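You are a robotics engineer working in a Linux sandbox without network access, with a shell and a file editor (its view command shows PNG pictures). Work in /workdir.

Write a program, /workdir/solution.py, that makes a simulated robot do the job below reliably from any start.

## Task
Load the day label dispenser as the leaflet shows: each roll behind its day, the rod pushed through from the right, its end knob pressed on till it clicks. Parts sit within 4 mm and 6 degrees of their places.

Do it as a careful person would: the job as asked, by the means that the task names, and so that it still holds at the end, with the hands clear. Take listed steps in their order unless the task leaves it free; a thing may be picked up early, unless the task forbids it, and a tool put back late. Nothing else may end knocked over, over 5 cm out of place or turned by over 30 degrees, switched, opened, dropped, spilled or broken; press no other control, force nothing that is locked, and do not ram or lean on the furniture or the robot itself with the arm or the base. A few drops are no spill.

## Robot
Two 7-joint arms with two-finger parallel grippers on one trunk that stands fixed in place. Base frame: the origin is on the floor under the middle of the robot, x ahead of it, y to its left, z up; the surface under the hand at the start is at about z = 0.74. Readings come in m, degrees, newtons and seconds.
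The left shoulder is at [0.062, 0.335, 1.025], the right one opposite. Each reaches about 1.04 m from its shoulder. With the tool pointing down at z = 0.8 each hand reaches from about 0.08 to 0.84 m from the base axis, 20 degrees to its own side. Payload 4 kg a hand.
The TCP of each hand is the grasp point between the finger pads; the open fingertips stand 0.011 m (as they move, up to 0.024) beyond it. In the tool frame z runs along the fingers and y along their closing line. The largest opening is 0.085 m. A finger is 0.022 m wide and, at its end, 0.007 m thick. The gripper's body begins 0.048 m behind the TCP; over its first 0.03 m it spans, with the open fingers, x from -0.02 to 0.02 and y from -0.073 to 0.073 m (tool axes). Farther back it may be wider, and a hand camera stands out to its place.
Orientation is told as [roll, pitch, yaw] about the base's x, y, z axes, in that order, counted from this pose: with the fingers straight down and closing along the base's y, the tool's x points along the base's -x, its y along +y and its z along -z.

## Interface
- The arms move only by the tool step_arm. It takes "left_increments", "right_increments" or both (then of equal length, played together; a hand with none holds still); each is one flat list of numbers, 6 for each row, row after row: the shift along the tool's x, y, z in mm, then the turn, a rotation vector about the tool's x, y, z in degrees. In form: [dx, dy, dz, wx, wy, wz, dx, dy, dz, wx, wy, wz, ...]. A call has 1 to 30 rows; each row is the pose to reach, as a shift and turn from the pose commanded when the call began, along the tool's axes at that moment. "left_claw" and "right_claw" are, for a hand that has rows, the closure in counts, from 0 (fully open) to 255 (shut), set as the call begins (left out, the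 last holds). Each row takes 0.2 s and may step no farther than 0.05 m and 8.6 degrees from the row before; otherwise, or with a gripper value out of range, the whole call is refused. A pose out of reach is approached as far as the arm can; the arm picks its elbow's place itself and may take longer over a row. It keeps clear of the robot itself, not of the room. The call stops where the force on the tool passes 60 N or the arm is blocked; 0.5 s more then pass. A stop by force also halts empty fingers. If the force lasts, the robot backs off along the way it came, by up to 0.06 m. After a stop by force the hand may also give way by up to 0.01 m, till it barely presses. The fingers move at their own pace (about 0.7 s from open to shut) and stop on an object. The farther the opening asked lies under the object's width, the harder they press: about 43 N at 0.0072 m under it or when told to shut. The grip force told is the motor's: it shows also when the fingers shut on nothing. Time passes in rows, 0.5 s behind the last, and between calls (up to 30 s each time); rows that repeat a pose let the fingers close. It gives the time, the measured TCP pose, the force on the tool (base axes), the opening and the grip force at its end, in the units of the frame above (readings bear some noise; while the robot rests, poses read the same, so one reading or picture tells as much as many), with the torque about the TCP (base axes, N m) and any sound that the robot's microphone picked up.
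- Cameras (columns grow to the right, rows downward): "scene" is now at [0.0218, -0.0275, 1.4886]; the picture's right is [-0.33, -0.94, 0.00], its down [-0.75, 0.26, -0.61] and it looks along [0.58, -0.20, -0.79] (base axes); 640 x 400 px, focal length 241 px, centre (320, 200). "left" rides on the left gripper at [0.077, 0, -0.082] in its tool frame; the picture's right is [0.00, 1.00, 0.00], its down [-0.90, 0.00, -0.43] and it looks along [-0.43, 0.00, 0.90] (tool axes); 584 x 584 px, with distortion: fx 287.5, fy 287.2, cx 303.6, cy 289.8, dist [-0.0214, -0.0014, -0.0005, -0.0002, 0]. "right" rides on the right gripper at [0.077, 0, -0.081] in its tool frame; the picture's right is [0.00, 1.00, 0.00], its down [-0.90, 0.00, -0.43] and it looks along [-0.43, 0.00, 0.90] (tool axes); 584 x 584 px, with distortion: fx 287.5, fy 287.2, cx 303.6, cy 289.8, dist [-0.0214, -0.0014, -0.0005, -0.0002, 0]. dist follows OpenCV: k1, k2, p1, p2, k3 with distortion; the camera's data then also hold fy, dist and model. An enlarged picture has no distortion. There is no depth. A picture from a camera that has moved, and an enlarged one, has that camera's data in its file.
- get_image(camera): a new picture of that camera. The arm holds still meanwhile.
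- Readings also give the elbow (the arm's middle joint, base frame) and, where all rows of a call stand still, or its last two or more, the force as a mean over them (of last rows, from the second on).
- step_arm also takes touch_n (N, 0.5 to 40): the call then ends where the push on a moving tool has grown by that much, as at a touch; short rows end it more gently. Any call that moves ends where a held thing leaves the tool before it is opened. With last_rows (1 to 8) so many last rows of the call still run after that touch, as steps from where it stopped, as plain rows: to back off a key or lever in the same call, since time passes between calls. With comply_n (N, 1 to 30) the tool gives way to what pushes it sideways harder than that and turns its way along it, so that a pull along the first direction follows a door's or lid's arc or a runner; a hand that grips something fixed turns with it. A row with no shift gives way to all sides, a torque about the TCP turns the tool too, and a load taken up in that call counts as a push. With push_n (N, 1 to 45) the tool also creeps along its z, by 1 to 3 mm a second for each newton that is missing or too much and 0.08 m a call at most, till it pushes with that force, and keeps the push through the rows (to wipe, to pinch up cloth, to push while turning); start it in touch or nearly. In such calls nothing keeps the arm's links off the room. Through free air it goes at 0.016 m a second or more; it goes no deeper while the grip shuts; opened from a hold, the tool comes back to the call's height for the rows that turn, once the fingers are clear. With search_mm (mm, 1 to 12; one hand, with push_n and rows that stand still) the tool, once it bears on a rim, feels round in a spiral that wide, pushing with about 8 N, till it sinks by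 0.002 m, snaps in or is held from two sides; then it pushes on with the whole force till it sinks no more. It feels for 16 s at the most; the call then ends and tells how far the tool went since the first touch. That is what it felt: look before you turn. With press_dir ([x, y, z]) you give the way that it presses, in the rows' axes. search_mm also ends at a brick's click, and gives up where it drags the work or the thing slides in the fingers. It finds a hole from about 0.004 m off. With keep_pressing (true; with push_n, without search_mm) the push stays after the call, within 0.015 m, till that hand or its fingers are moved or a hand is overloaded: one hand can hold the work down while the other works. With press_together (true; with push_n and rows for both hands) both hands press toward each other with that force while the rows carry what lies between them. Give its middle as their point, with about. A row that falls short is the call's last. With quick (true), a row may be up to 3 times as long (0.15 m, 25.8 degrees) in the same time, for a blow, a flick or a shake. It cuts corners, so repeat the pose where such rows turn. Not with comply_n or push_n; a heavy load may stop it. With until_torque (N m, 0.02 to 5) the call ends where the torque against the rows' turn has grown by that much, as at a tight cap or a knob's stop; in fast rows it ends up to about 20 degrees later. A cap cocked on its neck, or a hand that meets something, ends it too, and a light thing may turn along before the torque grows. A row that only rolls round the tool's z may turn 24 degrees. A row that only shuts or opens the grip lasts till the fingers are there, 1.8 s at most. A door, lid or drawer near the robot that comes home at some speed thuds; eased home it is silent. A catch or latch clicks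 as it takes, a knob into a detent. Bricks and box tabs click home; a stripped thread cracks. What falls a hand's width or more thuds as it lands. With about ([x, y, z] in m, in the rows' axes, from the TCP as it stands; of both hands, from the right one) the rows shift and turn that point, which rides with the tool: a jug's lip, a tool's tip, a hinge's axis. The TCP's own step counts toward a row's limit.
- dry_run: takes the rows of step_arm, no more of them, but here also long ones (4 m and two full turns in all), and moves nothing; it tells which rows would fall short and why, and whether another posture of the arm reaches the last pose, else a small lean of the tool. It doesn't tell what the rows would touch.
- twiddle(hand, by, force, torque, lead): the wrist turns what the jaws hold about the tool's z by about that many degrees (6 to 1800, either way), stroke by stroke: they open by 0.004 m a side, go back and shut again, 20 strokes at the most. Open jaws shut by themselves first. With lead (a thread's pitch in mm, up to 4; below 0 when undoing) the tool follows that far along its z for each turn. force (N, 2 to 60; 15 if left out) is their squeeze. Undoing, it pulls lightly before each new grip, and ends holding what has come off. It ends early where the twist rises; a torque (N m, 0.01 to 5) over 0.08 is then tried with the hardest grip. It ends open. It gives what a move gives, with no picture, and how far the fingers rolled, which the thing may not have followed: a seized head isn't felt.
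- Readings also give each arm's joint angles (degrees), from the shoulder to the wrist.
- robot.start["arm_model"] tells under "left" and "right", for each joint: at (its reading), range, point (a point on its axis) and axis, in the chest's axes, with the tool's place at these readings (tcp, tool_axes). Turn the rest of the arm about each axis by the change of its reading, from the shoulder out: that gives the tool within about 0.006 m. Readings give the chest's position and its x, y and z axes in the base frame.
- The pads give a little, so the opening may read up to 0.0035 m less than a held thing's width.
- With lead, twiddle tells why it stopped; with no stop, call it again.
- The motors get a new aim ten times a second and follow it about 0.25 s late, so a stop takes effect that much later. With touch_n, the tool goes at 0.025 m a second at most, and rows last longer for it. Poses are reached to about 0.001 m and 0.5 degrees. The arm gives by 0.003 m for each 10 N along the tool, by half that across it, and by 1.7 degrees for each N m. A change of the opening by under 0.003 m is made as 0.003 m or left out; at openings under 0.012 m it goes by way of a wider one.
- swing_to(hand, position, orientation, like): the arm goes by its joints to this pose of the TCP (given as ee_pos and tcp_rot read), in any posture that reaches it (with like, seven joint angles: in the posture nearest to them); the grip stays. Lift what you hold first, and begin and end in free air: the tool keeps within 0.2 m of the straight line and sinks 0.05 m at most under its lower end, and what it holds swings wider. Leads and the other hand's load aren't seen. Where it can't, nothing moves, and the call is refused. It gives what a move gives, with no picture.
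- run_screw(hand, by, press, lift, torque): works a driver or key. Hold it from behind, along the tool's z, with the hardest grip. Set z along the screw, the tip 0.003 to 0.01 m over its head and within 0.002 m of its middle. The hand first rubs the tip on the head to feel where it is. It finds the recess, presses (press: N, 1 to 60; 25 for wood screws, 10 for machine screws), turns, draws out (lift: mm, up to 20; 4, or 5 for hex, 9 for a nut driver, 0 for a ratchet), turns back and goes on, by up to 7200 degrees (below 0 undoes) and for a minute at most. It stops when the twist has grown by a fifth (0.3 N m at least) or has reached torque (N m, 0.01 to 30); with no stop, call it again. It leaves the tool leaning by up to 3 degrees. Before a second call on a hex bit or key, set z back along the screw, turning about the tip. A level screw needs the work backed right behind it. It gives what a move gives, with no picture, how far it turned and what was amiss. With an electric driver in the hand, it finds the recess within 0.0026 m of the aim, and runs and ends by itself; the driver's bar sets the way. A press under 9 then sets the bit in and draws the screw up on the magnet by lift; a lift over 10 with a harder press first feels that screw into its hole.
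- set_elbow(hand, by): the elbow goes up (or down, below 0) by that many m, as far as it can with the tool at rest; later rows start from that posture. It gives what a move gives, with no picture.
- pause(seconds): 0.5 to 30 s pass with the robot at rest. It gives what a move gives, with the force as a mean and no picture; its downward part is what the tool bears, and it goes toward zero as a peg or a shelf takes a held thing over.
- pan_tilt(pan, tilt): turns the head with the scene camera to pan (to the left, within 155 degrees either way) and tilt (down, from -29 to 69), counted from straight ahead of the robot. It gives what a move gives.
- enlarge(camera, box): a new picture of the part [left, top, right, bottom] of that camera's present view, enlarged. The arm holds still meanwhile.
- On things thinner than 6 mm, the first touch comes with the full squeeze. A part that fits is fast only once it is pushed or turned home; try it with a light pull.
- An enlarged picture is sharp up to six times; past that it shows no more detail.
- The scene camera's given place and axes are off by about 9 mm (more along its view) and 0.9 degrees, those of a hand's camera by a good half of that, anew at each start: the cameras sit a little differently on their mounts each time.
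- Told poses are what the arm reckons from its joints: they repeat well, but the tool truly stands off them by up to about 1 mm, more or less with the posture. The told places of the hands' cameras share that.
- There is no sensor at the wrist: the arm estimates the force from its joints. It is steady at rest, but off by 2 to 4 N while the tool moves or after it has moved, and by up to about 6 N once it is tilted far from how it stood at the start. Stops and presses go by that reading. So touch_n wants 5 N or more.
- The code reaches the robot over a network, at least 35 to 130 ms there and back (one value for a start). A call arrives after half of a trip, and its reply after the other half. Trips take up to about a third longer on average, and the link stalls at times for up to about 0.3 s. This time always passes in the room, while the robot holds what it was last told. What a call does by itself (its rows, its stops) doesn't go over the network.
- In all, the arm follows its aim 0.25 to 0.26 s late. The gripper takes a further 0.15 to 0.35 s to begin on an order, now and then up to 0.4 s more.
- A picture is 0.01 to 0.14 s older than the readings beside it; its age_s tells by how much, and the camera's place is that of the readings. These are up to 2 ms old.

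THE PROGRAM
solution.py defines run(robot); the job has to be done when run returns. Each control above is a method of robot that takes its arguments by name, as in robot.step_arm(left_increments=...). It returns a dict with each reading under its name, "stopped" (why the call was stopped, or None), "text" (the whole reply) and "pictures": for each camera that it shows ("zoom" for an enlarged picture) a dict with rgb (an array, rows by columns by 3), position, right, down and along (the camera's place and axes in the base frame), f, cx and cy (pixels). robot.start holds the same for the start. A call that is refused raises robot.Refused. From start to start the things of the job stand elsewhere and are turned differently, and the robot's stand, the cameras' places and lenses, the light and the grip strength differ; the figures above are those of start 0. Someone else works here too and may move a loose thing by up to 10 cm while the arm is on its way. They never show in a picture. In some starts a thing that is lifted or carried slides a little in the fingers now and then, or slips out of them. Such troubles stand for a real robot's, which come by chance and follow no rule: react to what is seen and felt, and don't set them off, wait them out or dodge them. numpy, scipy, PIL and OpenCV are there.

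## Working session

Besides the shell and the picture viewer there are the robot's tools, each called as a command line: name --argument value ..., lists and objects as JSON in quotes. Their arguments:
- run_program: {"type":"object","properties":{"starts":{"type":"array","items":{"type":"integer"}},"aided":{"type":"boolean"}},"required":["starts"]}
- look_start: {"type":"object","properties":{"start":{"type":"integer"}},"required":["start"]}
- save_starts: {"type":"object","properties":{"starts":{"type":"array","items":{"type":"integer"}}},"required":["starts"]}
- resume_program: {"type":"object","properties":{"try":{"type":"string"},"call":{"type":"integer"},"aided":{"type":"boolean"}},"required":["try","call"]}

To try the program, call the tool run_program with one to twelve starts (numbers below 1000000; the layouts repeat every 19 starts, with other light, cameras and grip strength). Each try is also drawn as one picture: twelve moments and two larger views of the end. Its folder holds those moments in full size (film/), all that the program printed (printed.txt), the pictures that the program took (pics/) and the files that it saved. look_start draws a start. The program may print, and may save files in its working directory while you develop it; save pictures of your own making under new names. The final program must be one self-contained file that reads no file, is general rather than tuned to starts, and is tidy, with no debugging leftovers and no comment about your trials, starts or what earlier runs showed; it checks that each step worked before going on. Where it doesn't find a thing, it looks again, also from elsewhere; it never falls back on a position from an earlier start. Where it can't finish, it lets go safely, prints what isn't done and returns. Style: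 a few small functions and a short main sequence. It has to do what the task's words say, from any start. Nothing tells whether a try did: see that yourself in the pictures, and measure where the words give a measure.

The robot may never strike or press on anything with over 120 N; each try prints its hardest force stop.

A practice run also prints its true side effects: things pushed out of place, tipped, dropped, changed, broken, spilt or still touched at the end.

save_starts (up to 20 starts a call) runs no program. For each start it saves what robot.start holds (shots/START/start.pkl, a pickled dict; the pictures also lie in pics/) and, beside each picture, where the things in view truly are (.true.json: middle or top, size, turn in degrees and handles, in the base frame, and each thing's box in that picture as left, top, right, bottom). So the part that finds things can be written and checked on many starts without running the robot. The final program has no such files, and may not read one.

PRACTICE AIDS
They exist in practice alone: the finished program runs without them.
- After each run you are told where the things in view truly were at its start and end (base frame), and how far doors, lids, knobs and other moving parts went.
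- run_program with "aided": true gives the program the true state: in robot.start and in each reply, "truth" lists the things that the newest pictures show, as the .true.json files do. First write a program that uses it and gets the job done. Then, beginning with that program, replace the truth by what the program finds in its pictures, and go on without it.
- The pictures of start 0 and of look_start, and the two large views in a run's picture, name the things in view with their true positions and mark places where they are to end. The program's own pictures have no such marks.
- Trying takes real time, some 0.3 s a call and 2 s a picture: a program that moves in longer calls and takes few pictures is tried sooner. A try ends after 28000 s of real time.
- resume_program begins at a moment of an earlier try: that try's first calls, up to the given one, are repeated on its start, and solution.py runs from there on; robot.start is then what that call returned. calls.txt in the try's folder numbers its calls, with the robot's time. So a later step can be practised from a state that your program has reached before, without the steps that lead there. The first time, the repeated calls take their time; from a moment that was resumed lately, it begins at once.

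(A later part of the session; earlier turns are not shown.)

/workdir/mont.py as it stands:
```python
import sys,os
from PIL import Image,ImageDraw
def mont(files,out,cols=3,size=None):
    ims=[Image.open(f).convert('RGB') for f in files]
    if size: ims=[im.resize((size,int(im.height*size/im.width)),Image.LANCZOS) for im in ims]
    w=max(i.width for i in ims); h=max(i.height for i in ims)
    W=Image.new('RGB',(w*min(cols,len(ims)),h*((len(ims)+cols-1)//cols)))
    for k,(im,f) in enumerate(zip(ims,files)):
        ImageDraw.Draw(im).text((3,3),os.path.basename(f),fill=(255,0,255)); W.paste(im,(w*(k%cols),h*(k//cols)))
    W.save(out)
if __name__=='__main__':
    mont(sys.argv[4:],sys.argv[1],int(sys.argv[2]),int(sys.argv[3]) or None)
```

View /tmp/a.png

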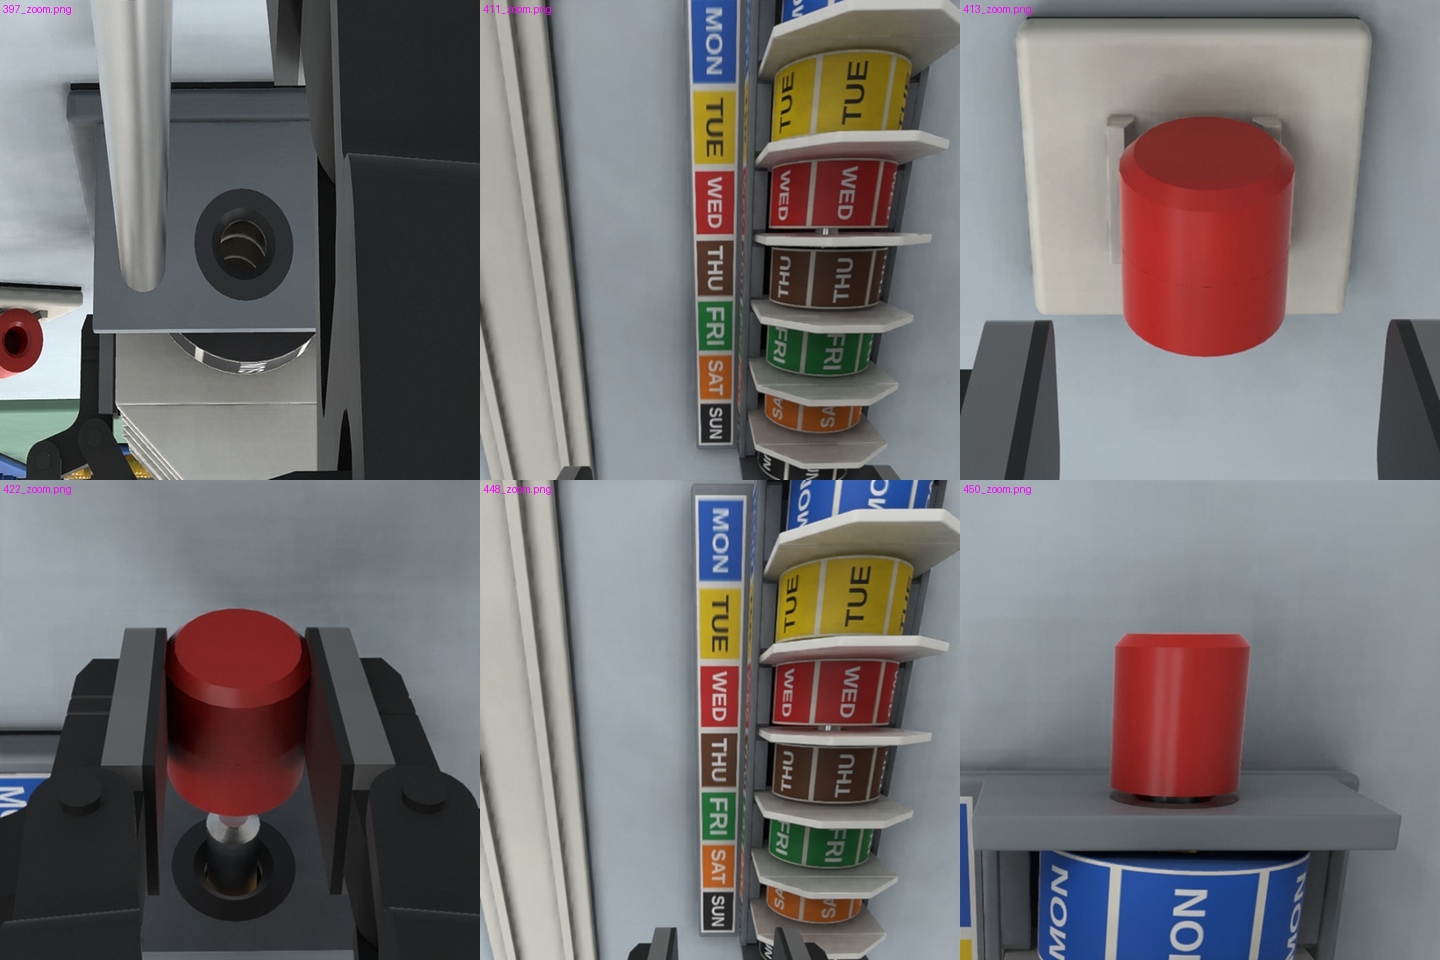

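run_program --starts '[1016,1017,1018,1019,1020,1021,1022,1023,1024,1025]' --aided false

```text
start 1016: the program ran to its end; ended at 621 s after 398 calls; force stops 0; side effects: none; picture: runs/053_start1016/film.png
truly, at the start (base frame, m): label dispenser middle [0.536, 0.175, 0.768], turned -95.0 degrees; roll divider middle [0.525, 0.0, 0.786], turned -100.0 degrees; roll divider middle [0.518, -0.041, 0.786], turned -100.0 degrees; roll divider middle [0.511, -0.082, 0.786], turned -100.0 degrees; roll divider middle [0.504, -0.124, 0.786], turned -100.0 degrees; roll divider middle [0.496, -0.165, 0.786], turned -100.0 degrees; roll divider middle [0.489, -0.206, 0.786], turned -100.0 degrees; monday label roll middle [0.403, 0.267, 0.773], turned 0.0 degrees; tuesday label roll middle [0.399, 0.099, 0.773], turned 0.0 degrees; wednesday label roll middle [0.408, 0.435, 0.773], turned 0.0 degrees; thursday label roll middle [0.4, 0.155, 0.773], turned 0.0 degrees; friday label roll middle [0.407, 0.379, 0.773], turned 0.0 degrees; saturday label roll middle [0.402, 0.211, 0.773], turned 0.0 degrees; sunday label roll middle [0.405, 0.323, 0.773], turned 0.0 degrees; dispenser rod middle [0.669, -0.048, 0.767], turned 174.0 degrees; end knob middle [0.589, 0.398, 0.76], turned -2.0 degrees
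truly, at the end (base frame, m): label dispenser middle [0.537, 0.182, 0.768], turned -95.0 degrees; roll divider middle [0.553, 0.258, 0.788], turned -95.0 degrees; roll divider middle [0.542, 0.134, 0.788], turned -95.0 degrees; roll divider middle [0.55, 0.227, 0.788], turned -95.0 degrees; roll divider middle [0.548, 0.196, 0.788], turned -95.0 degrees; roll divider middle [0.54, 0.103, 0.788], turned -95.0 degrees; roll divider middle [0.545, 0.166, 0.788], turned -95.0 degrees; monday label roll middle [0.553, 0.273, 0.775], turned 173.0 degrees; tuesday label roll middle [0.551, 0.242, 0.775], turned 173.0 degrees; wednesday label roll middle [0.549, 0.211, 0.776], turned -5.0 degrees; thursday label roll middle [0.548, 0.18, 0.776], turned 176.0 degrees; friday label roll middle [0.544, 0.149, 0.776], turned 176.0 degrees; saturday label roll middle [0.542, 0.119, 0.776], turned 176.0 degrees; sunday label roll middle [0.541, 0.088, 0.776], turned 175.0 degrees; dispenser rod middle [0.545, 0.175, 0.777], turned 175.0 degrees; end knob middle [0.556, 0.308, 0.777], turned -4.0 degrees

start 1017: the program ran to its end; ended at 643 s after 402 calls; force stops 0; side effects: none; picture: runs/053_start1017/film.png
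truly, at the start (base frame, m): label dispenser middle [0.605, 0.03, 0.768], turned -88.0 degrees; roll divider middle [0.603, -0.193, 0.786], turned -94.0 degrees; roll divider middle [0.6, -0.235, 0.786], turned -94.0 degrees; roll divider middle [0.597, -0.277, 0.786], turned -94.0 degrees; roll divider middle [0.595, -0.319, 0.786], turned -94.0 degrees; roll divider middle [0.592, -0.361, 0.786], turned -94.0 degrees; roll divider middle [0.589, -0.403, 0.786], turned -94.0 degrees; monday label roll middle [0.452, 0.141, 0.773], turned -86.0 degrees; tuesday label roll middle [0.479, -0.024, 0.773], turned -86.0 degrees; wednesday label roll middle [0.426, 0.307, 0.773], turned -86.0 degrees; thursday label roll middle [0.47, 0.031, 0.773], turned -86.0 degrees; friday label roll middle [0.434, 0.252, 0.773], turned -86.0 degrees; saturday label roll middle [0.461, 0.086, 0.773], turned -86.0 degrees; sunday label roll middle [0.443, 0.197, 0.773], turned -86.0 degrees; dispenser rod middle [0.69, -0.316, 0.767], turned 180.0 degrees; end knob middle [0.571, 0.254, 0.76], turned -26.0 degrees
truly, at the end (base frame, m): label dispenser middle [0.605, 0.036, 0.768], turned -88.0 degrees; roll divider middle [0.612, 0.114, 0.788], turned -88.0 degrees; roll divider middle [0.617, -0.041, 0.788], turned -88.0 degrees; roll divider middle [0.613, 0.083, 0.788], turned -88.0 degrees; roll divider middle [0.613, 0.052, 0.788], turned -88.0 degrees; roll divider middle [0.616, -0.01, 0.788], turned -88.0 degrees; monday label roll middle [0.609, 0.128, 0.776], turned 2.0 degrees; tuesday label roll middle [0.611, 0.099, 0.776], turned 3.0 degrees; wednesday label roll middle [0.614, 0.066, 0.776], turned -179.0 degrees; thursday label roll middle [0.615, 0.036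, 0.776], turned 2.0 degrees; friday label roll middle [0.615, 0.004, 0.776], turned 2.0 degrees; saturday label roll middle [0.616, -0.027, 0.776], turned 2.0 degrees; sunday label roll middle [0.617, -0.057, 0.776], turned 2.0 degrees; dispenser rod middle [0.614, 0.029, 0.777], turned -178.0 degrees; end knob middle [0.61, 0.163, 0.777], turned 2.0 degrees; divider stand middle [0.596, -0.298, 0.751], turned -94.0 degrees

start 1018: the program ran to its end; ended at 634 s after 402 calls; force stops 0; side effects: none; picture: runs/053_start1018/film.png
truly, at the start (base frame, m): label dispenser middle [0.592, 0.182, 0.768], turned -100.0 degrees; roll divider middle [0.561, -0.079, 0.786], turned -116.0 degrees; roll divider middle [0.542, -0.117, 0.786], turned -116.0 degrees; roll divider middle [0.524, -0.154, 0.786], turned -116.0 degrees; roll divider middle [0.505, -0.192, 0.786], turned -116.0 degrees; roll divider middle [0.487, -0.23, 0.786], turned -116.0 degrees; roll divider middle [0.468, -0.268, 0.786], turned -116.0 degrees; monday label roll middle [0.428, 0.215, 0.773], turned 0.0 degrees; tuesday label roll middle [0.425, 0.047, 0.773], turned 0.0 degrees; wednesday label roll middle [0.431, 0.383, 0.773], turned 0.0 degrees; thursday label roll middle [0.426, 0.103, 0.773], turned 0.0 degrees; friday label roll middle [0.43, 0.327, 0.773], turned 0.0 degrees; saturday label roll middle [0.427, 0.159, 0.773], turned 0.0 degrees; sunday label roll middle [0.429, 0.271, 0.773], turned 0.0 degrees; dispenser rod middle [0.694, -0.127, 0.767], turned -170.0 degrees; end knob middle [0.685, 0.414, 0.76], turned 3.0 degrees
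truly, at the end (base frame, m): label dispenser middle [0.593, 0.182, 0.768], turned -100.0 degrees; roll divider middle [0.589, 0.105, 0.788], turned -100.0 degrees; roll divider middle [0.615, 0.257, 0.788], turned -100.0 degrees; roll divider middle [0.61, 0.227, 0.788], turned -100.0 degrees; roll divider middle [0.605, 0.196, 0.788], turned -100.0 degrees; roll divider middle [0.6, 0.166, 0.788], turned -100.0 degrees; roll divider middle [0.593, 0.135, 0.788], turned -100.0 degrees; monday label roll middle [0.619, 0.273, 0.776], turned 170.0 degrees; tuesday label roll middle [0.614, 0.242, 0.776], turned 170.0 degrees; wednesday label roll middle [0.608, 0.21, 0.776], turned 169.0 degrees; thursday label roll middle [0.601, 0.181, 0.776], turned -10.0 degrees; friday label roll middle [0.597, 0.149, 0.776], turned 170.0 degrees; saturday label roll middle [0.593, 0.119, 0.776], turned 170.0 degrees; sunday label roll middle [0.586, 0.088, 0.776], turned 170.0 degrees; dispenser rod middle [0.601, 0.175, 0.777], turned 170.0 degrees; end knob middle [0.624, 0.307, 0.777], turned -10.0 degrees

start 1019: the program ran to its end; ended at 687 s after 410 calls; force stops 0; side effects: none; picture: runs/053_start1019/film.png
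truly, at the start (base frame, m): label dispenser middle [0.73, 0.103, 0.768], turned -85.0 degrees; roll divider middle [0.629, -0.068, 0.786], turned -76.0 degrees; roll divider middle [0.639, -0.109, 0.786], turned -76.0 degrees; roll divider middle [0.649, -0.149, 0.786], turned -76.0 degrees; roll divider middle [0.659, -0.19, 0.786], turned -76.0 degrees; roll divider middle [0.669, -0.231, 0.786], turned -76.0 degrees; roll divider middle [0.679, -0.272, 0.786], turned -76.0 degrees; monday label roll middle [0.558, 0.227, 0.773], turned -88.0 degrees; tuesday label roll middle [0.562, 0.059, 0.773], turned -88.0 degrees; wednesday label roll middle [0.554, 0.395, 0.773], turned -89.0 degrees; thursday label roll middle [0.561, 0.115, 0.773], turned -89.0 degrees; friday label roll middle [0.556, 0.339, 0.773], turned -88.0 degrees; saturday label roll middle [0.559, 0.171, 0.773], turned -88.0 degrees; sunday label roll middle [0.557, 0.283, 0.773], turned -89.0 degrees; dispenser rod middle [0.856, -0.035, 0.767], turned -170.0 degrees; end knob middle [0.851, 0.27, 0.76], turned -26.0 degrees
truly, at the end (base frame, m): label dispenser middle [0.727, 0.108, 0.768], turned -84.0 degrees; roll divider middle [0.729, 0.186, 0.788], turned -84.0 degrees; roll divider middle [0.745, 0.032, 0.788], turned -84.0 degrees; roll divider middle [0.732, 0.156, 0.788], turned -84.0 degrees; roll divider middle [0.741, 0.063, 0.788], turned -84.0 degrees; roll divider middle [0.734, 0.125, 0.788], turned -84.0 degrees; monday label roll middle [0.726, 0.201, 0.776], turned 6.0 degrees; tuesday label roll middle [0.728, 0.171, 0.776], turned 6.0 degrees; wednesday label roll middle [0.734, 0.14, 0.776], turned -173.0 degrees; thursday label roll middle [0.738, 0.109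, 0.776], turned -175.0 degrees; friday label roll middle [0.742, 0.078, 0.776], turned 6.0 degrees; saturday label roll middle [0.745, 0.047, 0.776], turned 6.0 degrees; sunday label roll middle [0.749, 0.015, 0.776], turned 6.0 degrees; dispenser rod middle [0.737, 0.103, 0.777], turned 6.0 degrees; end knob middle [0.723, 0.236, 0.777], turned 6.0 degrees; roll rest middle [0.558, 0.227, 0.746], turned -89.0 degrees

start 1020: the program ran to its end; ended at 643 s after 415 calls; force stops 0; side effects: none; picture: runs/053_start1020/film.png
truly, at the start (base frame, m): label dispenser middle [0.57, 0.064, 0.768], turned -84.0 degrees; roll divider middle [0.507, -0.105, 0.786], turned -92.0 degrees; roll divider middle [0.505, -0.147, 0.786], turned -92.0 degrees; roll divider middle [0.503, -0.189, 0.786], turned -92.0 degrees; roll divider middle [0.502, -0.231, 0.786], turned -92.0 degrees; roll divider middle [0.5, -0.273, 0.786], turned -92.0 degrees; roll divider middle [0.498, -0.315, 0.786], turned -92.0 degrees; monday label roll middle [0.4, 0.205, 0.773], turned -86.0 degrees; tuesday label roll middle [0.417, 0.038, 0.773], turned -86.0 degrees; wednesday label roll middle [0.382, 0.372, 0.773], turned -86.0 degrees; thursday label roll middle [0.411, 0.094, 0.773], turned -86.0 degrees; friday label roll middle [0.388, 0.317, 0.773], turned -86.0 degrees; saturday label roll middle [0.406, 0.15, 0.773], turned -86.0 degrees; sunday label roll middle [0.394, 0.261, 0.773], turned -86.0 degrees; dispenser rod middle [0.614, -0.224, 0.767], turned -167.0 degrees; end knob middle [0.509, 0.321, 0.76], turned 12.0 degrees
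truly, at the end (base frame, m): label dispenser middle [0.57, 0.074, 0.768], turned -96.0 degrees; roll divider middle [0.588, 0.15, 0.788], turned -96.0 degrees; roll divider middle [0.572, -0.004, 0.788], turned -96.0 degrees; roll divider middle [0.584, 0.119, 0.788], turned -96.0 degrees; roll divider middle [0.581, 0.088, 0.788], turned -96.0 degrees; roll divider middle [0.578, 0.057, 0.788], turned -96.0 degrees; roll divider middle [0.575, 0.026, 0.788], turned -96.0 degrees; monday label roll middle [0.589, 0.165, 0.775], turned 172.0 degrees; tuesday label roll middle [0.584, 0.134, 0.776], turned -6.0 degrees; wednesday label roll middle [0.582, 0.104, 0.776], turned -6.0 degrees; thursday label roll middle [0.581, 0.072, 0.776], turned 173.0 degrees; friday label roll middle [0.576, 0.041, 0.776], turned -5.0 degrees; saturday label roll middle [0.573, 0.011, 0.776], turned 174.0 degrees; sunday label roll middle [0.569, -0.021, 0.776], turned -6.0 degrees; dispenser rod middle [0.579, 0.067, 0.777], turned 174.0 degrees; end knob middle [0.593, 0.2, 0.777], turned -6.0 degrees

start 1021: the program ran to its end; ended at 703 s after 423 calls; force stops 0; side effects: none; picture: runs/053_start1021/film.png
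truly, at the start (base frame, m): label dispenser middle [0.683, 0.002, 0.768], turned -93.0 degrees; roll divider middle [0.503, -0.115, 0.786], turned -93.0 degrees; roll divider middle [0.501, -0.157, 0.786], turned -93.0 degrees; roll divider middle [0.499, -0.199, 0.786], turned -93.0 degrees; roll divider middle [0.497, -0.24, 0.786], turned -93.0 degrees; roll divider middle [0.495, -0.282, 0.786], turned -93.0 degrees; roll divider middle [0.493, -0.324, 0.786], turned -93.0 degrees; monday label roll middle [0.504, 0.217, 0.773], turned -89.0 degrees; tuesday label roll middle [0.515, 0.049, 0.773], turned -89.0 degrees; wednesday label roll middle [0.493, 0.384, 0.773], turned -90.0 degrees; thursday label roll middle [0.511, 0.105, 0.773], turned -90.0 degrees; friday label roll middle [0.496, 0.328, 0.773], turned -89.0 degrees; saturday label roll middle [0.508, 0.161, 0.773], turned -89.0 degrees; sunday label roll middle [0.5, 0.273, 0.773], turned -90.0 degrees; dispenser rod middle [0.723, -0.268, 0.767], turned 176.0 degrees; end knob middle [0.767, 0.171, 0.76], turned 19.0 degrees
truly, at the end (base frame, m): label dispenser middle [0.683, 0.002, 0.768], turned -93.0 degrees; roll divider middle [0.696, 0.079, 0.788], turned -92.0 degrees; roll divider middle [0.694, 0.048, 0.788], turned -93.0 degrees; roll divider middle [0.688, -0.076, 0.788], turned -93.0 degrees; roll divider middle [0.693, 0.017, 0.788], turned -93.0 degrees; roll divider middle [0.691, -0.014, 0.788], turned -93.0 degrees; roll divider middle [0.689, -0.045, 0.788], turned -93.0 degrees; monday label roll middle [0.697, 0.095, 0.776], turned -3.0 degrees; tuesday label roll middle [0.695, 0.063, 0.776], turned 177.0 degrees; wednesday label roll middle [0.696, 0.032, 0.776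], turned 178.0 degrees; thursday label roll middle [0.693, 0.002, 0.776], turned -3.0 degrees; friday label roll middle [0.693, -0.03, 0.776], turned -3.0 degrees; saturday label roll middle [0.69, -0.059, 0.776], turned 176.0 degrees; sunday label roll middle [0.685, -0.091, 0.776], turned -3.0 degrees; dispenser rod middle [0.692, -0.004, 0.777], turned 177.0 degrees; end knob middle [0.698, 0.13, 0.777], turned -3.0 degrees

start 1022: the program ran to its end; ended at 601 s after 394 calls; force stops 0; side effects: none; picture: runs/053_start1022/film.png
truly, at the start (base frame, m): label dispenser middle [0.63, 0.131, 0.768], turned -97.0 degrees; roll divider middle [0.537, -0.113, 0.786], turned -60.0 degrees; roll divider middle [0.558, -0.149, 0.786], turned -60.0 degrees; roll divider middle [0.579, -0.186, 0.786], turned -60.0 degrees; roll divider middle [0.599, -0.222, 0.786], turned -60.0 degrees; roll divider middle [0.62, -0.259, 0.786], turned -60.0 degrees; roll divider middle [0.641, -0.295, 0.786], turned -60.0 degrees; monday label roll middle [0.497, 0.216, 0.773], turned 0.0 degrees; tuesday label roll middle [0.49, 0.048, 0.773], turned 0.0 degrees; wednesday label roll middle [0.504, 0.384, 0.773], turned 0.0 degrees; thursday label roll middle [0.492, 0.104, 0.773], turned 0.0 degrees; friday label roll middle [0.502, 0.328, 0.773], turned 0.0 degrees; saturday label roll middle [0.495, 0.16, 0.773], turned 0.0 degrees; sunday label roll middle [0.5, 0.272, 0.773], turned 0.0 degrees; dispenser rod middle [0.733, -0.162, 0.767], turned -174.0 degrees; end knob middle [0.653, 0.303, 0.76], turned -20.0 degrees
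truly, at the end (base frame, m): label dispenser middle [0.629, 0.132, 0.768], turned -97.0 degrees; roll divider middle [0.647, 0.207, 0.788], turned -97.0 degrees; roll divider middle [0.644, 0.177, 0.788], turned -97.0 degrees; roll divider middle [0.641, 0.145, 0.788], turned -97.0 degrees; roll divider middle [0.637, 0.115, 0.788], turned -97.0 degrees; roll divider middle [0.634, 0.084, 0.788], turned -97.0 degrees; roll divider middle [0.629, 0.054, 0.788], turned -97.0 degrees; monday label roll middle [0.651, 0.223, 0.776], turned 173.0 degrees; tuesday label roll middle [0.646, 0.191, 0.776], turned 174.0 degrees; wednesday label roll middle [0.643, 0.161, 0.776], turned 173.0 degrees; thursday label roll middle [0.639, 0.131, 0.776], turned -8.0 degrees; friday label roll middle [0.635, 0.1, 0.776], turned 172.0 degrees; saturday label roll middle [0.63, 0.069, 0.776], turned -8.0 degrees; sunday label roll middle [0.626, 0.038, 0.776], turned -7.0 degrees; dispenser rod middle [0.638, 0.124, 0.777], turned 173.0 degrees; end knob middle [0.654, 0.257, 0.777], turned -7.0 degrees

start 1023: the program ran to its end; ended at 633 s after 395 calls; force stops 0; side effects: none; picture: runs/053_start1023/film.png
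truly, at the start (base frame, m): label dispenser middle [0.668, 0.119, 0.768], turned -65.0 degrees; roll divider middle [0.426, -0.046, 0.786], turned -87.0 degrees; roll divider middle [0.428, -0.088, 0.786], turned -87.0 degrees; roll divider middle [0.43, -0.13, 0.786], turned -87.0 degrees; roll divider middle [0.432, -0.172, 0.786], turned -87.0 degrees; roll divider middle [0.434, -0.214, 0.786], turned -87.0 degrees; roll divider middle [0.435, -0.256, 0.786], turned -87.0 degrees; monday label roll middle [0.5, 0.22, 0.773], turned -88.0 degrees; tuesday label roll middle [0.515, 0.053, 0.773], turned -88.0 degrees; wednesday label roll middle [0.485, 0.387, 0.773], turned -88.0 degrees; thursday label roll middle [0.51, 0.108, 0.773], turned -88.0 degrees; friday label roll middle [0.49, 0.332, 0.773], turned -88.0 degrees; saturday label roll middle [0.505, 0.164, 0.773], turned -88.0 degrees; sunday label roll middle [0.495, 0.276, 0.773], turned -88.0 degrees; dispenser rod middle [0.693, -0.201, 0.767], turned 165.0 degrees; end knob middle [0.698, 0.348, 0.76], turned -32.0 degrees
truly, at the end (base frame, m): label dispenser middle [0.665, 0.122, 0.768], turned -64.0 degrees; roll divider middle [0.64, 0.196, 0.788], turned -64.0 degrees; roll divider middle [0.654, 0.168, 0.788], turned -64.0 degrees; roll divider middle [0.666, 0.14, 0.788], turned -64.0 degrees; roll divider middle [0.681, 0.112, 0.788], turned -64.0 degrees; roll divider middle [0.694, 0.084, 0.788], turned -64.0 degrees; roll divider middle [0.707, 0.055, 0.788], turned -64.0 degrees; monday label roll middle [0.633, 0.209, 0.776], turned 26.0 degrees; tuesday label roll middle [0.646, 0.181, 0.776], turned -154.0 degrees; wednesday label roll middle [0.661, 0.154, 0.776],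 turned -154.0 degrees; thursday label roll middle [0.673, 0.125, 0.776], turned -154.0 degrees; friday label roll middle [0.687, 0.097, 0.776], turned -154.0 degrees; saturday label roll middle [0.702, 0.07, 0.776], turned -154.0 degrees; sunday label roll middle [0.716, 0.042, 0.776], turned 25.0 degrees; dispenser rod middle [0.676, 0.12, 0.777], turned -154.0 degrees; end knob middle [0.618, 0.241, 0.777], turned 26.0 degrees

start 1024: the program ran to its end; ended at 670 s after 408 calls; force stops 0; side effects: none; picture: runs/053_start1024/film.png
truly, at the start (base frame, m): label dispenser middle [0.5, 0.069, 0.768], turned -90.0 degrees; roll divider middle [0.4, -0.195, 0.786], turned -88.0 degrees; roll divider middle [0.401, -0.237, 0.786], turned -88.0 degrees; roll divider middle [0.402, -0.279, 0.786], turned -88.0 degrees; roll divider middle [0.404, -0.321, 0.786], turned -88.0 degrees; roll divider middle [0.405, -0.363, 0.786], turned -88.0 degrees; roll divider middle [0.406, -0.405, 0.786], turned -88.0 degrees; monday label roll middle [0.349, 0.198, 0.773], turned -88.0 degrees; tuesday label roll middle [0.358, 0.031, 0.773], turned -88.0 degrees; wednesday label roll middle [0.34, 0.366, 0.773], turned -89.0 degrees; thursday label roll middle [0.355, 0.086, 0.773], turned -89.0 degrees; friday label roll middle [0.343, 0.31, 0.773], turned -88.0 degrees; saturday label roll middle [0.352, 0.142, 0.773], turned -88.0 degrees; sunday label roll middle [0.346, 0.254, 0.773], turned -90.0 degrees; dispenser rod middle [0.516, -0.273, 0.767], turned -164.0 degrees; end knob middle [0.667, 0.21, 0.76], turned -34.0 degrees
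truly, at the end (base frame, m): label dispenser middle [0.502, 0.076, 0.768], turned -103.0 degrees; roll divider middle [0.528, 0.149, 0.788], turned -102.0 degrees; roll divider middle [0.521, 0.12, 0.788], turned -102.0 degrees; roll divider middle [0.514, 0.089, 0.788], turned -102.0 degrees; roll divider middle [0.494, -0.001, 0.788], turned -103.0 degrees; roll divider middle [0.508, 0.059, 0.788], turned -102.0 degrees; roll divider middle [0.501, 0.029, 0.788], turned -103.0 degrees; monday label roll middle [0.529, 0.164, 0.776], turned -13.0 degrees; tuesday label roll middle [0.523, 0.134, 0.776], turned -12.0 degrees; wednesday label roll middle [0.519, 0.104, 0.776], turned 167.0 degrees; thursday label roll middle [0.511, 0.073, 0.776], turned 167.0 degrees; friday label roll middle [0.504, 0.043, 0.776], turned 167.0 degrees; saturday label roll middle [0.499, 0.013, 0.776], turned 167.0 degrees; sunday label roll middle [0.491, -0.017, 0.776], turned 167.0 degrees; dispenser rod middle [0.51, 0.068, 0.777], turned 167.0 degrees; end knob middle [0.539, 0.199, 0.777], turned -13.0 degrees

start 1025: the program ran to its end; ended at 730 s after 421 calls; force stops 0; side effects: none; picture: runs/053_start1025/film.png
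truly, at the start (base frame, m): label dispenser middle [0.615, -0.024, 0.768], turned 96.0 degrees; roll divider middle [0.537, -0.199, 0.786], turned -92.0 degrees; roll divider middle [0.535, -0.241, 0.786], turned -92.0 degrees; roll divider middle [0.534, -0.283, 0.786], turned -92.0 degrees; roll divider middle [0.532, -0.325, 0.786], turned -92.0 degrees; roll divider middle [0.531, -0.367, 0.786], turned -92.0 degrees; roll divider middle [0.529, -0.409, 0.786], turned -92.0 degrees; monday label roll middle [0.446, 0.147, 0.773], turned -86.0 degrees; tuesday label roll middle [0.461, -0.02, 0.773], turned -86.0 degrees; wednesday label roll middle [0.431, 0.315, 0.773], turned -86.0 degrees; thursday label roll middle [0.456, 0.036, 0.773], turned -86.0 degrees; friday label roll middle [0.436, 0.259, 0.773], turned -86.0 degrees; saturday label roll middle [0.451, 0.092, 0.773], turned -86.0 degrees; sunday label roll middle [0.441, 0.203, 0.773], turned -86.0 degrees; dispenser rod middle [0.757, -0.285, 0.767], turned 170.0 degrees; end knob middle [0.747, 0.258, 0.76], turned -30.0 degrees
truly, at the end (base frame, m): label dispenser middle [0.598, -0.023, 0.768], turned -85.0 degrees; roll divider middle [0.615, -0.099, 0.788], turned -85.0 degrees; roll divider middle [0.6, 0.055, 0.788], turned -84.0 degrees; roll divider middle [0.603, 0.024, 0.788], turned -85.0 degrees; roll divider middle [0.605, -0.006, 0.788], turned -85.0 degrees; roll divider middle [0.608, -0.038, 0.788], turned -85.0 degrees; roll divider middle [0.612, -0.068, 0.788], turned -85.0 degrees; monday label roll middle [0.599, 0.071, 0.776], turned -176.0 degrees; tuesday label roll middle [0.602, 0.04, 0.776], turned -174.0 degrees; wednesday label roll middle [0.603, 0.009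, 0.776], turned 6.0 degrees; thursday label roll middle [0.608, -0.022, 0.776], turned -174.0 degrees; friday label roll middle [0.609, -0.054, 0.776], turned 5.0 degrees; saturday label roll middle [0.613, -0.083, 0.776], turned -174.0 degrees; sunday label roll middle [0.616, -0.115, 0.776], turned -174.0 degrees; dispenser rod middle [0.608, -0.028, 0.777], turned -175.0 degrees; end knob middle [0.595, 0.105, 0.777], turned 5.0 degrees
```

```bash
cd /workdir; for d in runs/052_* runs/053_*; do echo "$d printed=$(wc -c < $d/printed.txt) enlarge=$(grep -c enlarge $d/calls.txt) swings=$(grep -c swing_to $d/calls.txt) whole-pictures at: $(grep get_image $d/calls.txt | awk '{printf "%d ", $2}')"; done; awk '{print $4}' runs/05[23]_*/calls.txt | sort | uniq -c; awk 'NF>4' runs/05[23]_*/calls.txt | head; python mont.py /tmp/a.png 3 440 $(for s in 1017 1019 1025; do ls runs/053_start$s/pics/*.png | tail -2 | head -1; done) $(for s in 1017 1019 1025; do ls runs/053_start$s/pics/*.png | tail -1; done)
```

```text
runs/052_start1007 printed=0 enlarge=105 swings=4 whole-pictures at: 1 2 123 127 135 150 
runs/052_start1008 printed=0 enlarge=106 swings=3 whole-pictures at: 1 2 92 95 106 120 
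runs/052_start1009 printed=0 enlarge=104 swings=4 whole-pictures at: 1 2 123 126 133 149 
runs/052_start1010 printed=0 enlarge=110 swings=3 whole-pictures at: 1 2 95 98 109 123 
runs/052_start1011 printed=0 enlarge=113 swings=3 whole-pictures at: 1 2 119 122 139 158 
runs/052_start1012 printed=0 enlarge=110 swings=4 whole-pictures at: 1 2 105 108 119 133 647 
runs/052_start1013 printed=0 enlarge=104 swings=5 whole-pictures at: 1 2 100 103 110 126 
runs/052_start1014 printed=0 enlarge=104 swings=4 whole-pictures at: 1 2 94 97 109 121 
runs/052_start1015 printed=0 enlarge=107 swings=2 whole-pictures at: 1 2 100 103 120 134 
runs/053_start1016 printed=0 enlarge=105 swings=5 whole-pictures at: 1 2 120 124 138 157 
runs/053_start1017 printed=0 enlarge=105 swings=3 whole-pictures at: 1 2 103 106 118 136 
runs/053_start1018 printed=0 enlarge=107 swings=4 whole-pictures at: 1 2 101 104 121 138 
runs/053_start1019 printed=0 enlarge=108 swings=2 whole-pictures at: 1 2 115 118 139 159 
runs/053_start1020 printed=0 enlarge=109 swings=4 whole-pictures at: 1 2 96 99 110 130 
runs/053_start1021 printed=0 enlarge=111 swings=2 whole-pictures at: 1 2 104 107 128 144 402 
runs/053_start1022 printed=0 enlarge=104 swings=3 whole-pictures at: 1 2 94 97 106 123 
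runs/053_start1023 printed=0 enlarge=103 swings=2 whole-pictures at: 1 2 93 96 105 119 
runs/053_start1024 printed=0 enlarge=107 swings=5 whole-pictures at: 1 2 119 123 136 156 
runs/053_start1025 printed=0 enlarge=109 swings=2 whole-pictures at: 1 2 25 108 111 129 148 
   2031 enlarge
    117 get_image
     38 pause
   5508 step_arm
     64 swing_to
```

View /tmp/a.png

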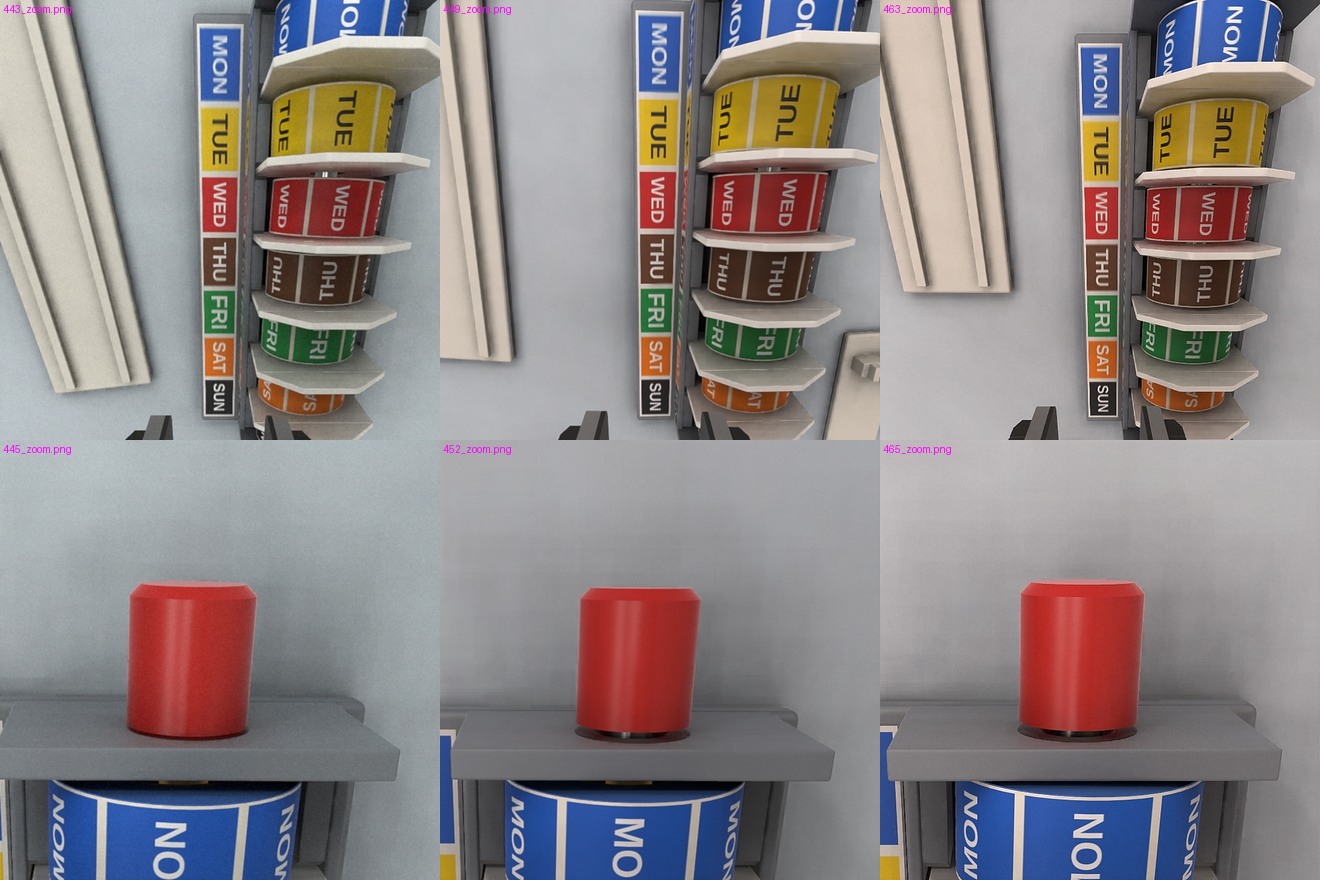

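```bash
cd /workdir; python - <<'E'
import glob,os,re,subprocess
for run,out in (("052_start1012","/tmp/a.png"),("053_start1021","/tmp/b.png")):
    pics=sorted(glob.glob(f"runs/{run}/pics/*.png"))
    whole=[i for i,p in enumerate(pics) if "zoom" not in p]
    k=whole[-1]
    sel=pics[k-4:k+5]
    print(run,[os.path.basename(p) for p in sel])
    subprocess.run(["python","mont.py",out,"3","420"]+sel)
E
grep -n -B22 -A6 " 64[67]\.[0-9] s get_image" runs/052_start1012/calls.txt | cut -d: -f2- | cut -d- -f2- | tr '\n' ';'; echo; grep -n -B22 -A6 " 40[12]\.[0-9] s get_image" runs/053_start1021/calls.txt | cut -d- -f2- | tr '\n' ';'
```

```text
052_start1012 ['407_zoom.png', '408_zoom.png', '409_zoom.png', '435_zoom.png', '437_left.png', '439_zoom.png', '441_zoom.png', '449_zoom.png', '473_zoom.png']
053_start1021 ['265_zoom.png', '267_zoom.png', '274_zoom.png', '278_zoom.png', '281_left.png', '282_zoom.png', '284_zoom.png', '286_zoom.png', '289_zoom.png']
370 600.9 s step_arm;371 602.1 s step_arm;372 603.8 s step_arm;373 605.0 s step_arm;374 606.4 s step_arm;375 608.1 s step_arm;376 609.3 s step_arm;377 610.6 s step_arm;378 612.2 s step_arm;379 613.4 s step_arm;380 614.6 s step_arm;381 621.2 s step_arm;382 627.8 s step_arm;383 630.0 s step_arm;384 631.2 s step_arm;385 632.6 s step_arm;386 634.6 s step_arm;387 636.4 s step_arm;388 641.8 s step_arm;389 644.0 s step_arm;390 644.1 s enlarge;391 647.8 s step_arm;392 647.9 s get_image;393 653.7 s step_arm;394 653.8 s enlarge;395 656.3 s step_arm;396 656.4 s enlarge;397 657.6 s step_arm;398 659.6 s step_arm;
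225 357.8 s step_arm;226 361.7 s step_arm;227 362.9 s step_arm;228 364.2 s step_arm;229 365.6 s step_arm;230 365.6 s enlarge;231 367.3 s step_arm;232 367.4 s enlarge;233 371.0 s step_arm;234 371.0 s enlarge;235 372.5 s step_arm;236 374.6 s step_arm;237 376.5 s step_arm;238 377.6 s step_arm;239 380.5 s step_arm;240 382.7 s step_arm;241 382.8 s enlarge;242 388.0 s step_arm;243 393.3 s step_arm;244 393.4 s enlarge;245 399.0 s step_arm;246 402.2 s step_arm;247:247 402.2 s get_image;248 402.7 s enlarge;249 405.8 s step_arm;250 405.8 s enlarge;251 408.1 s step_arm;252 408.1 s enlarge;253 419.2 s step_arm;
```

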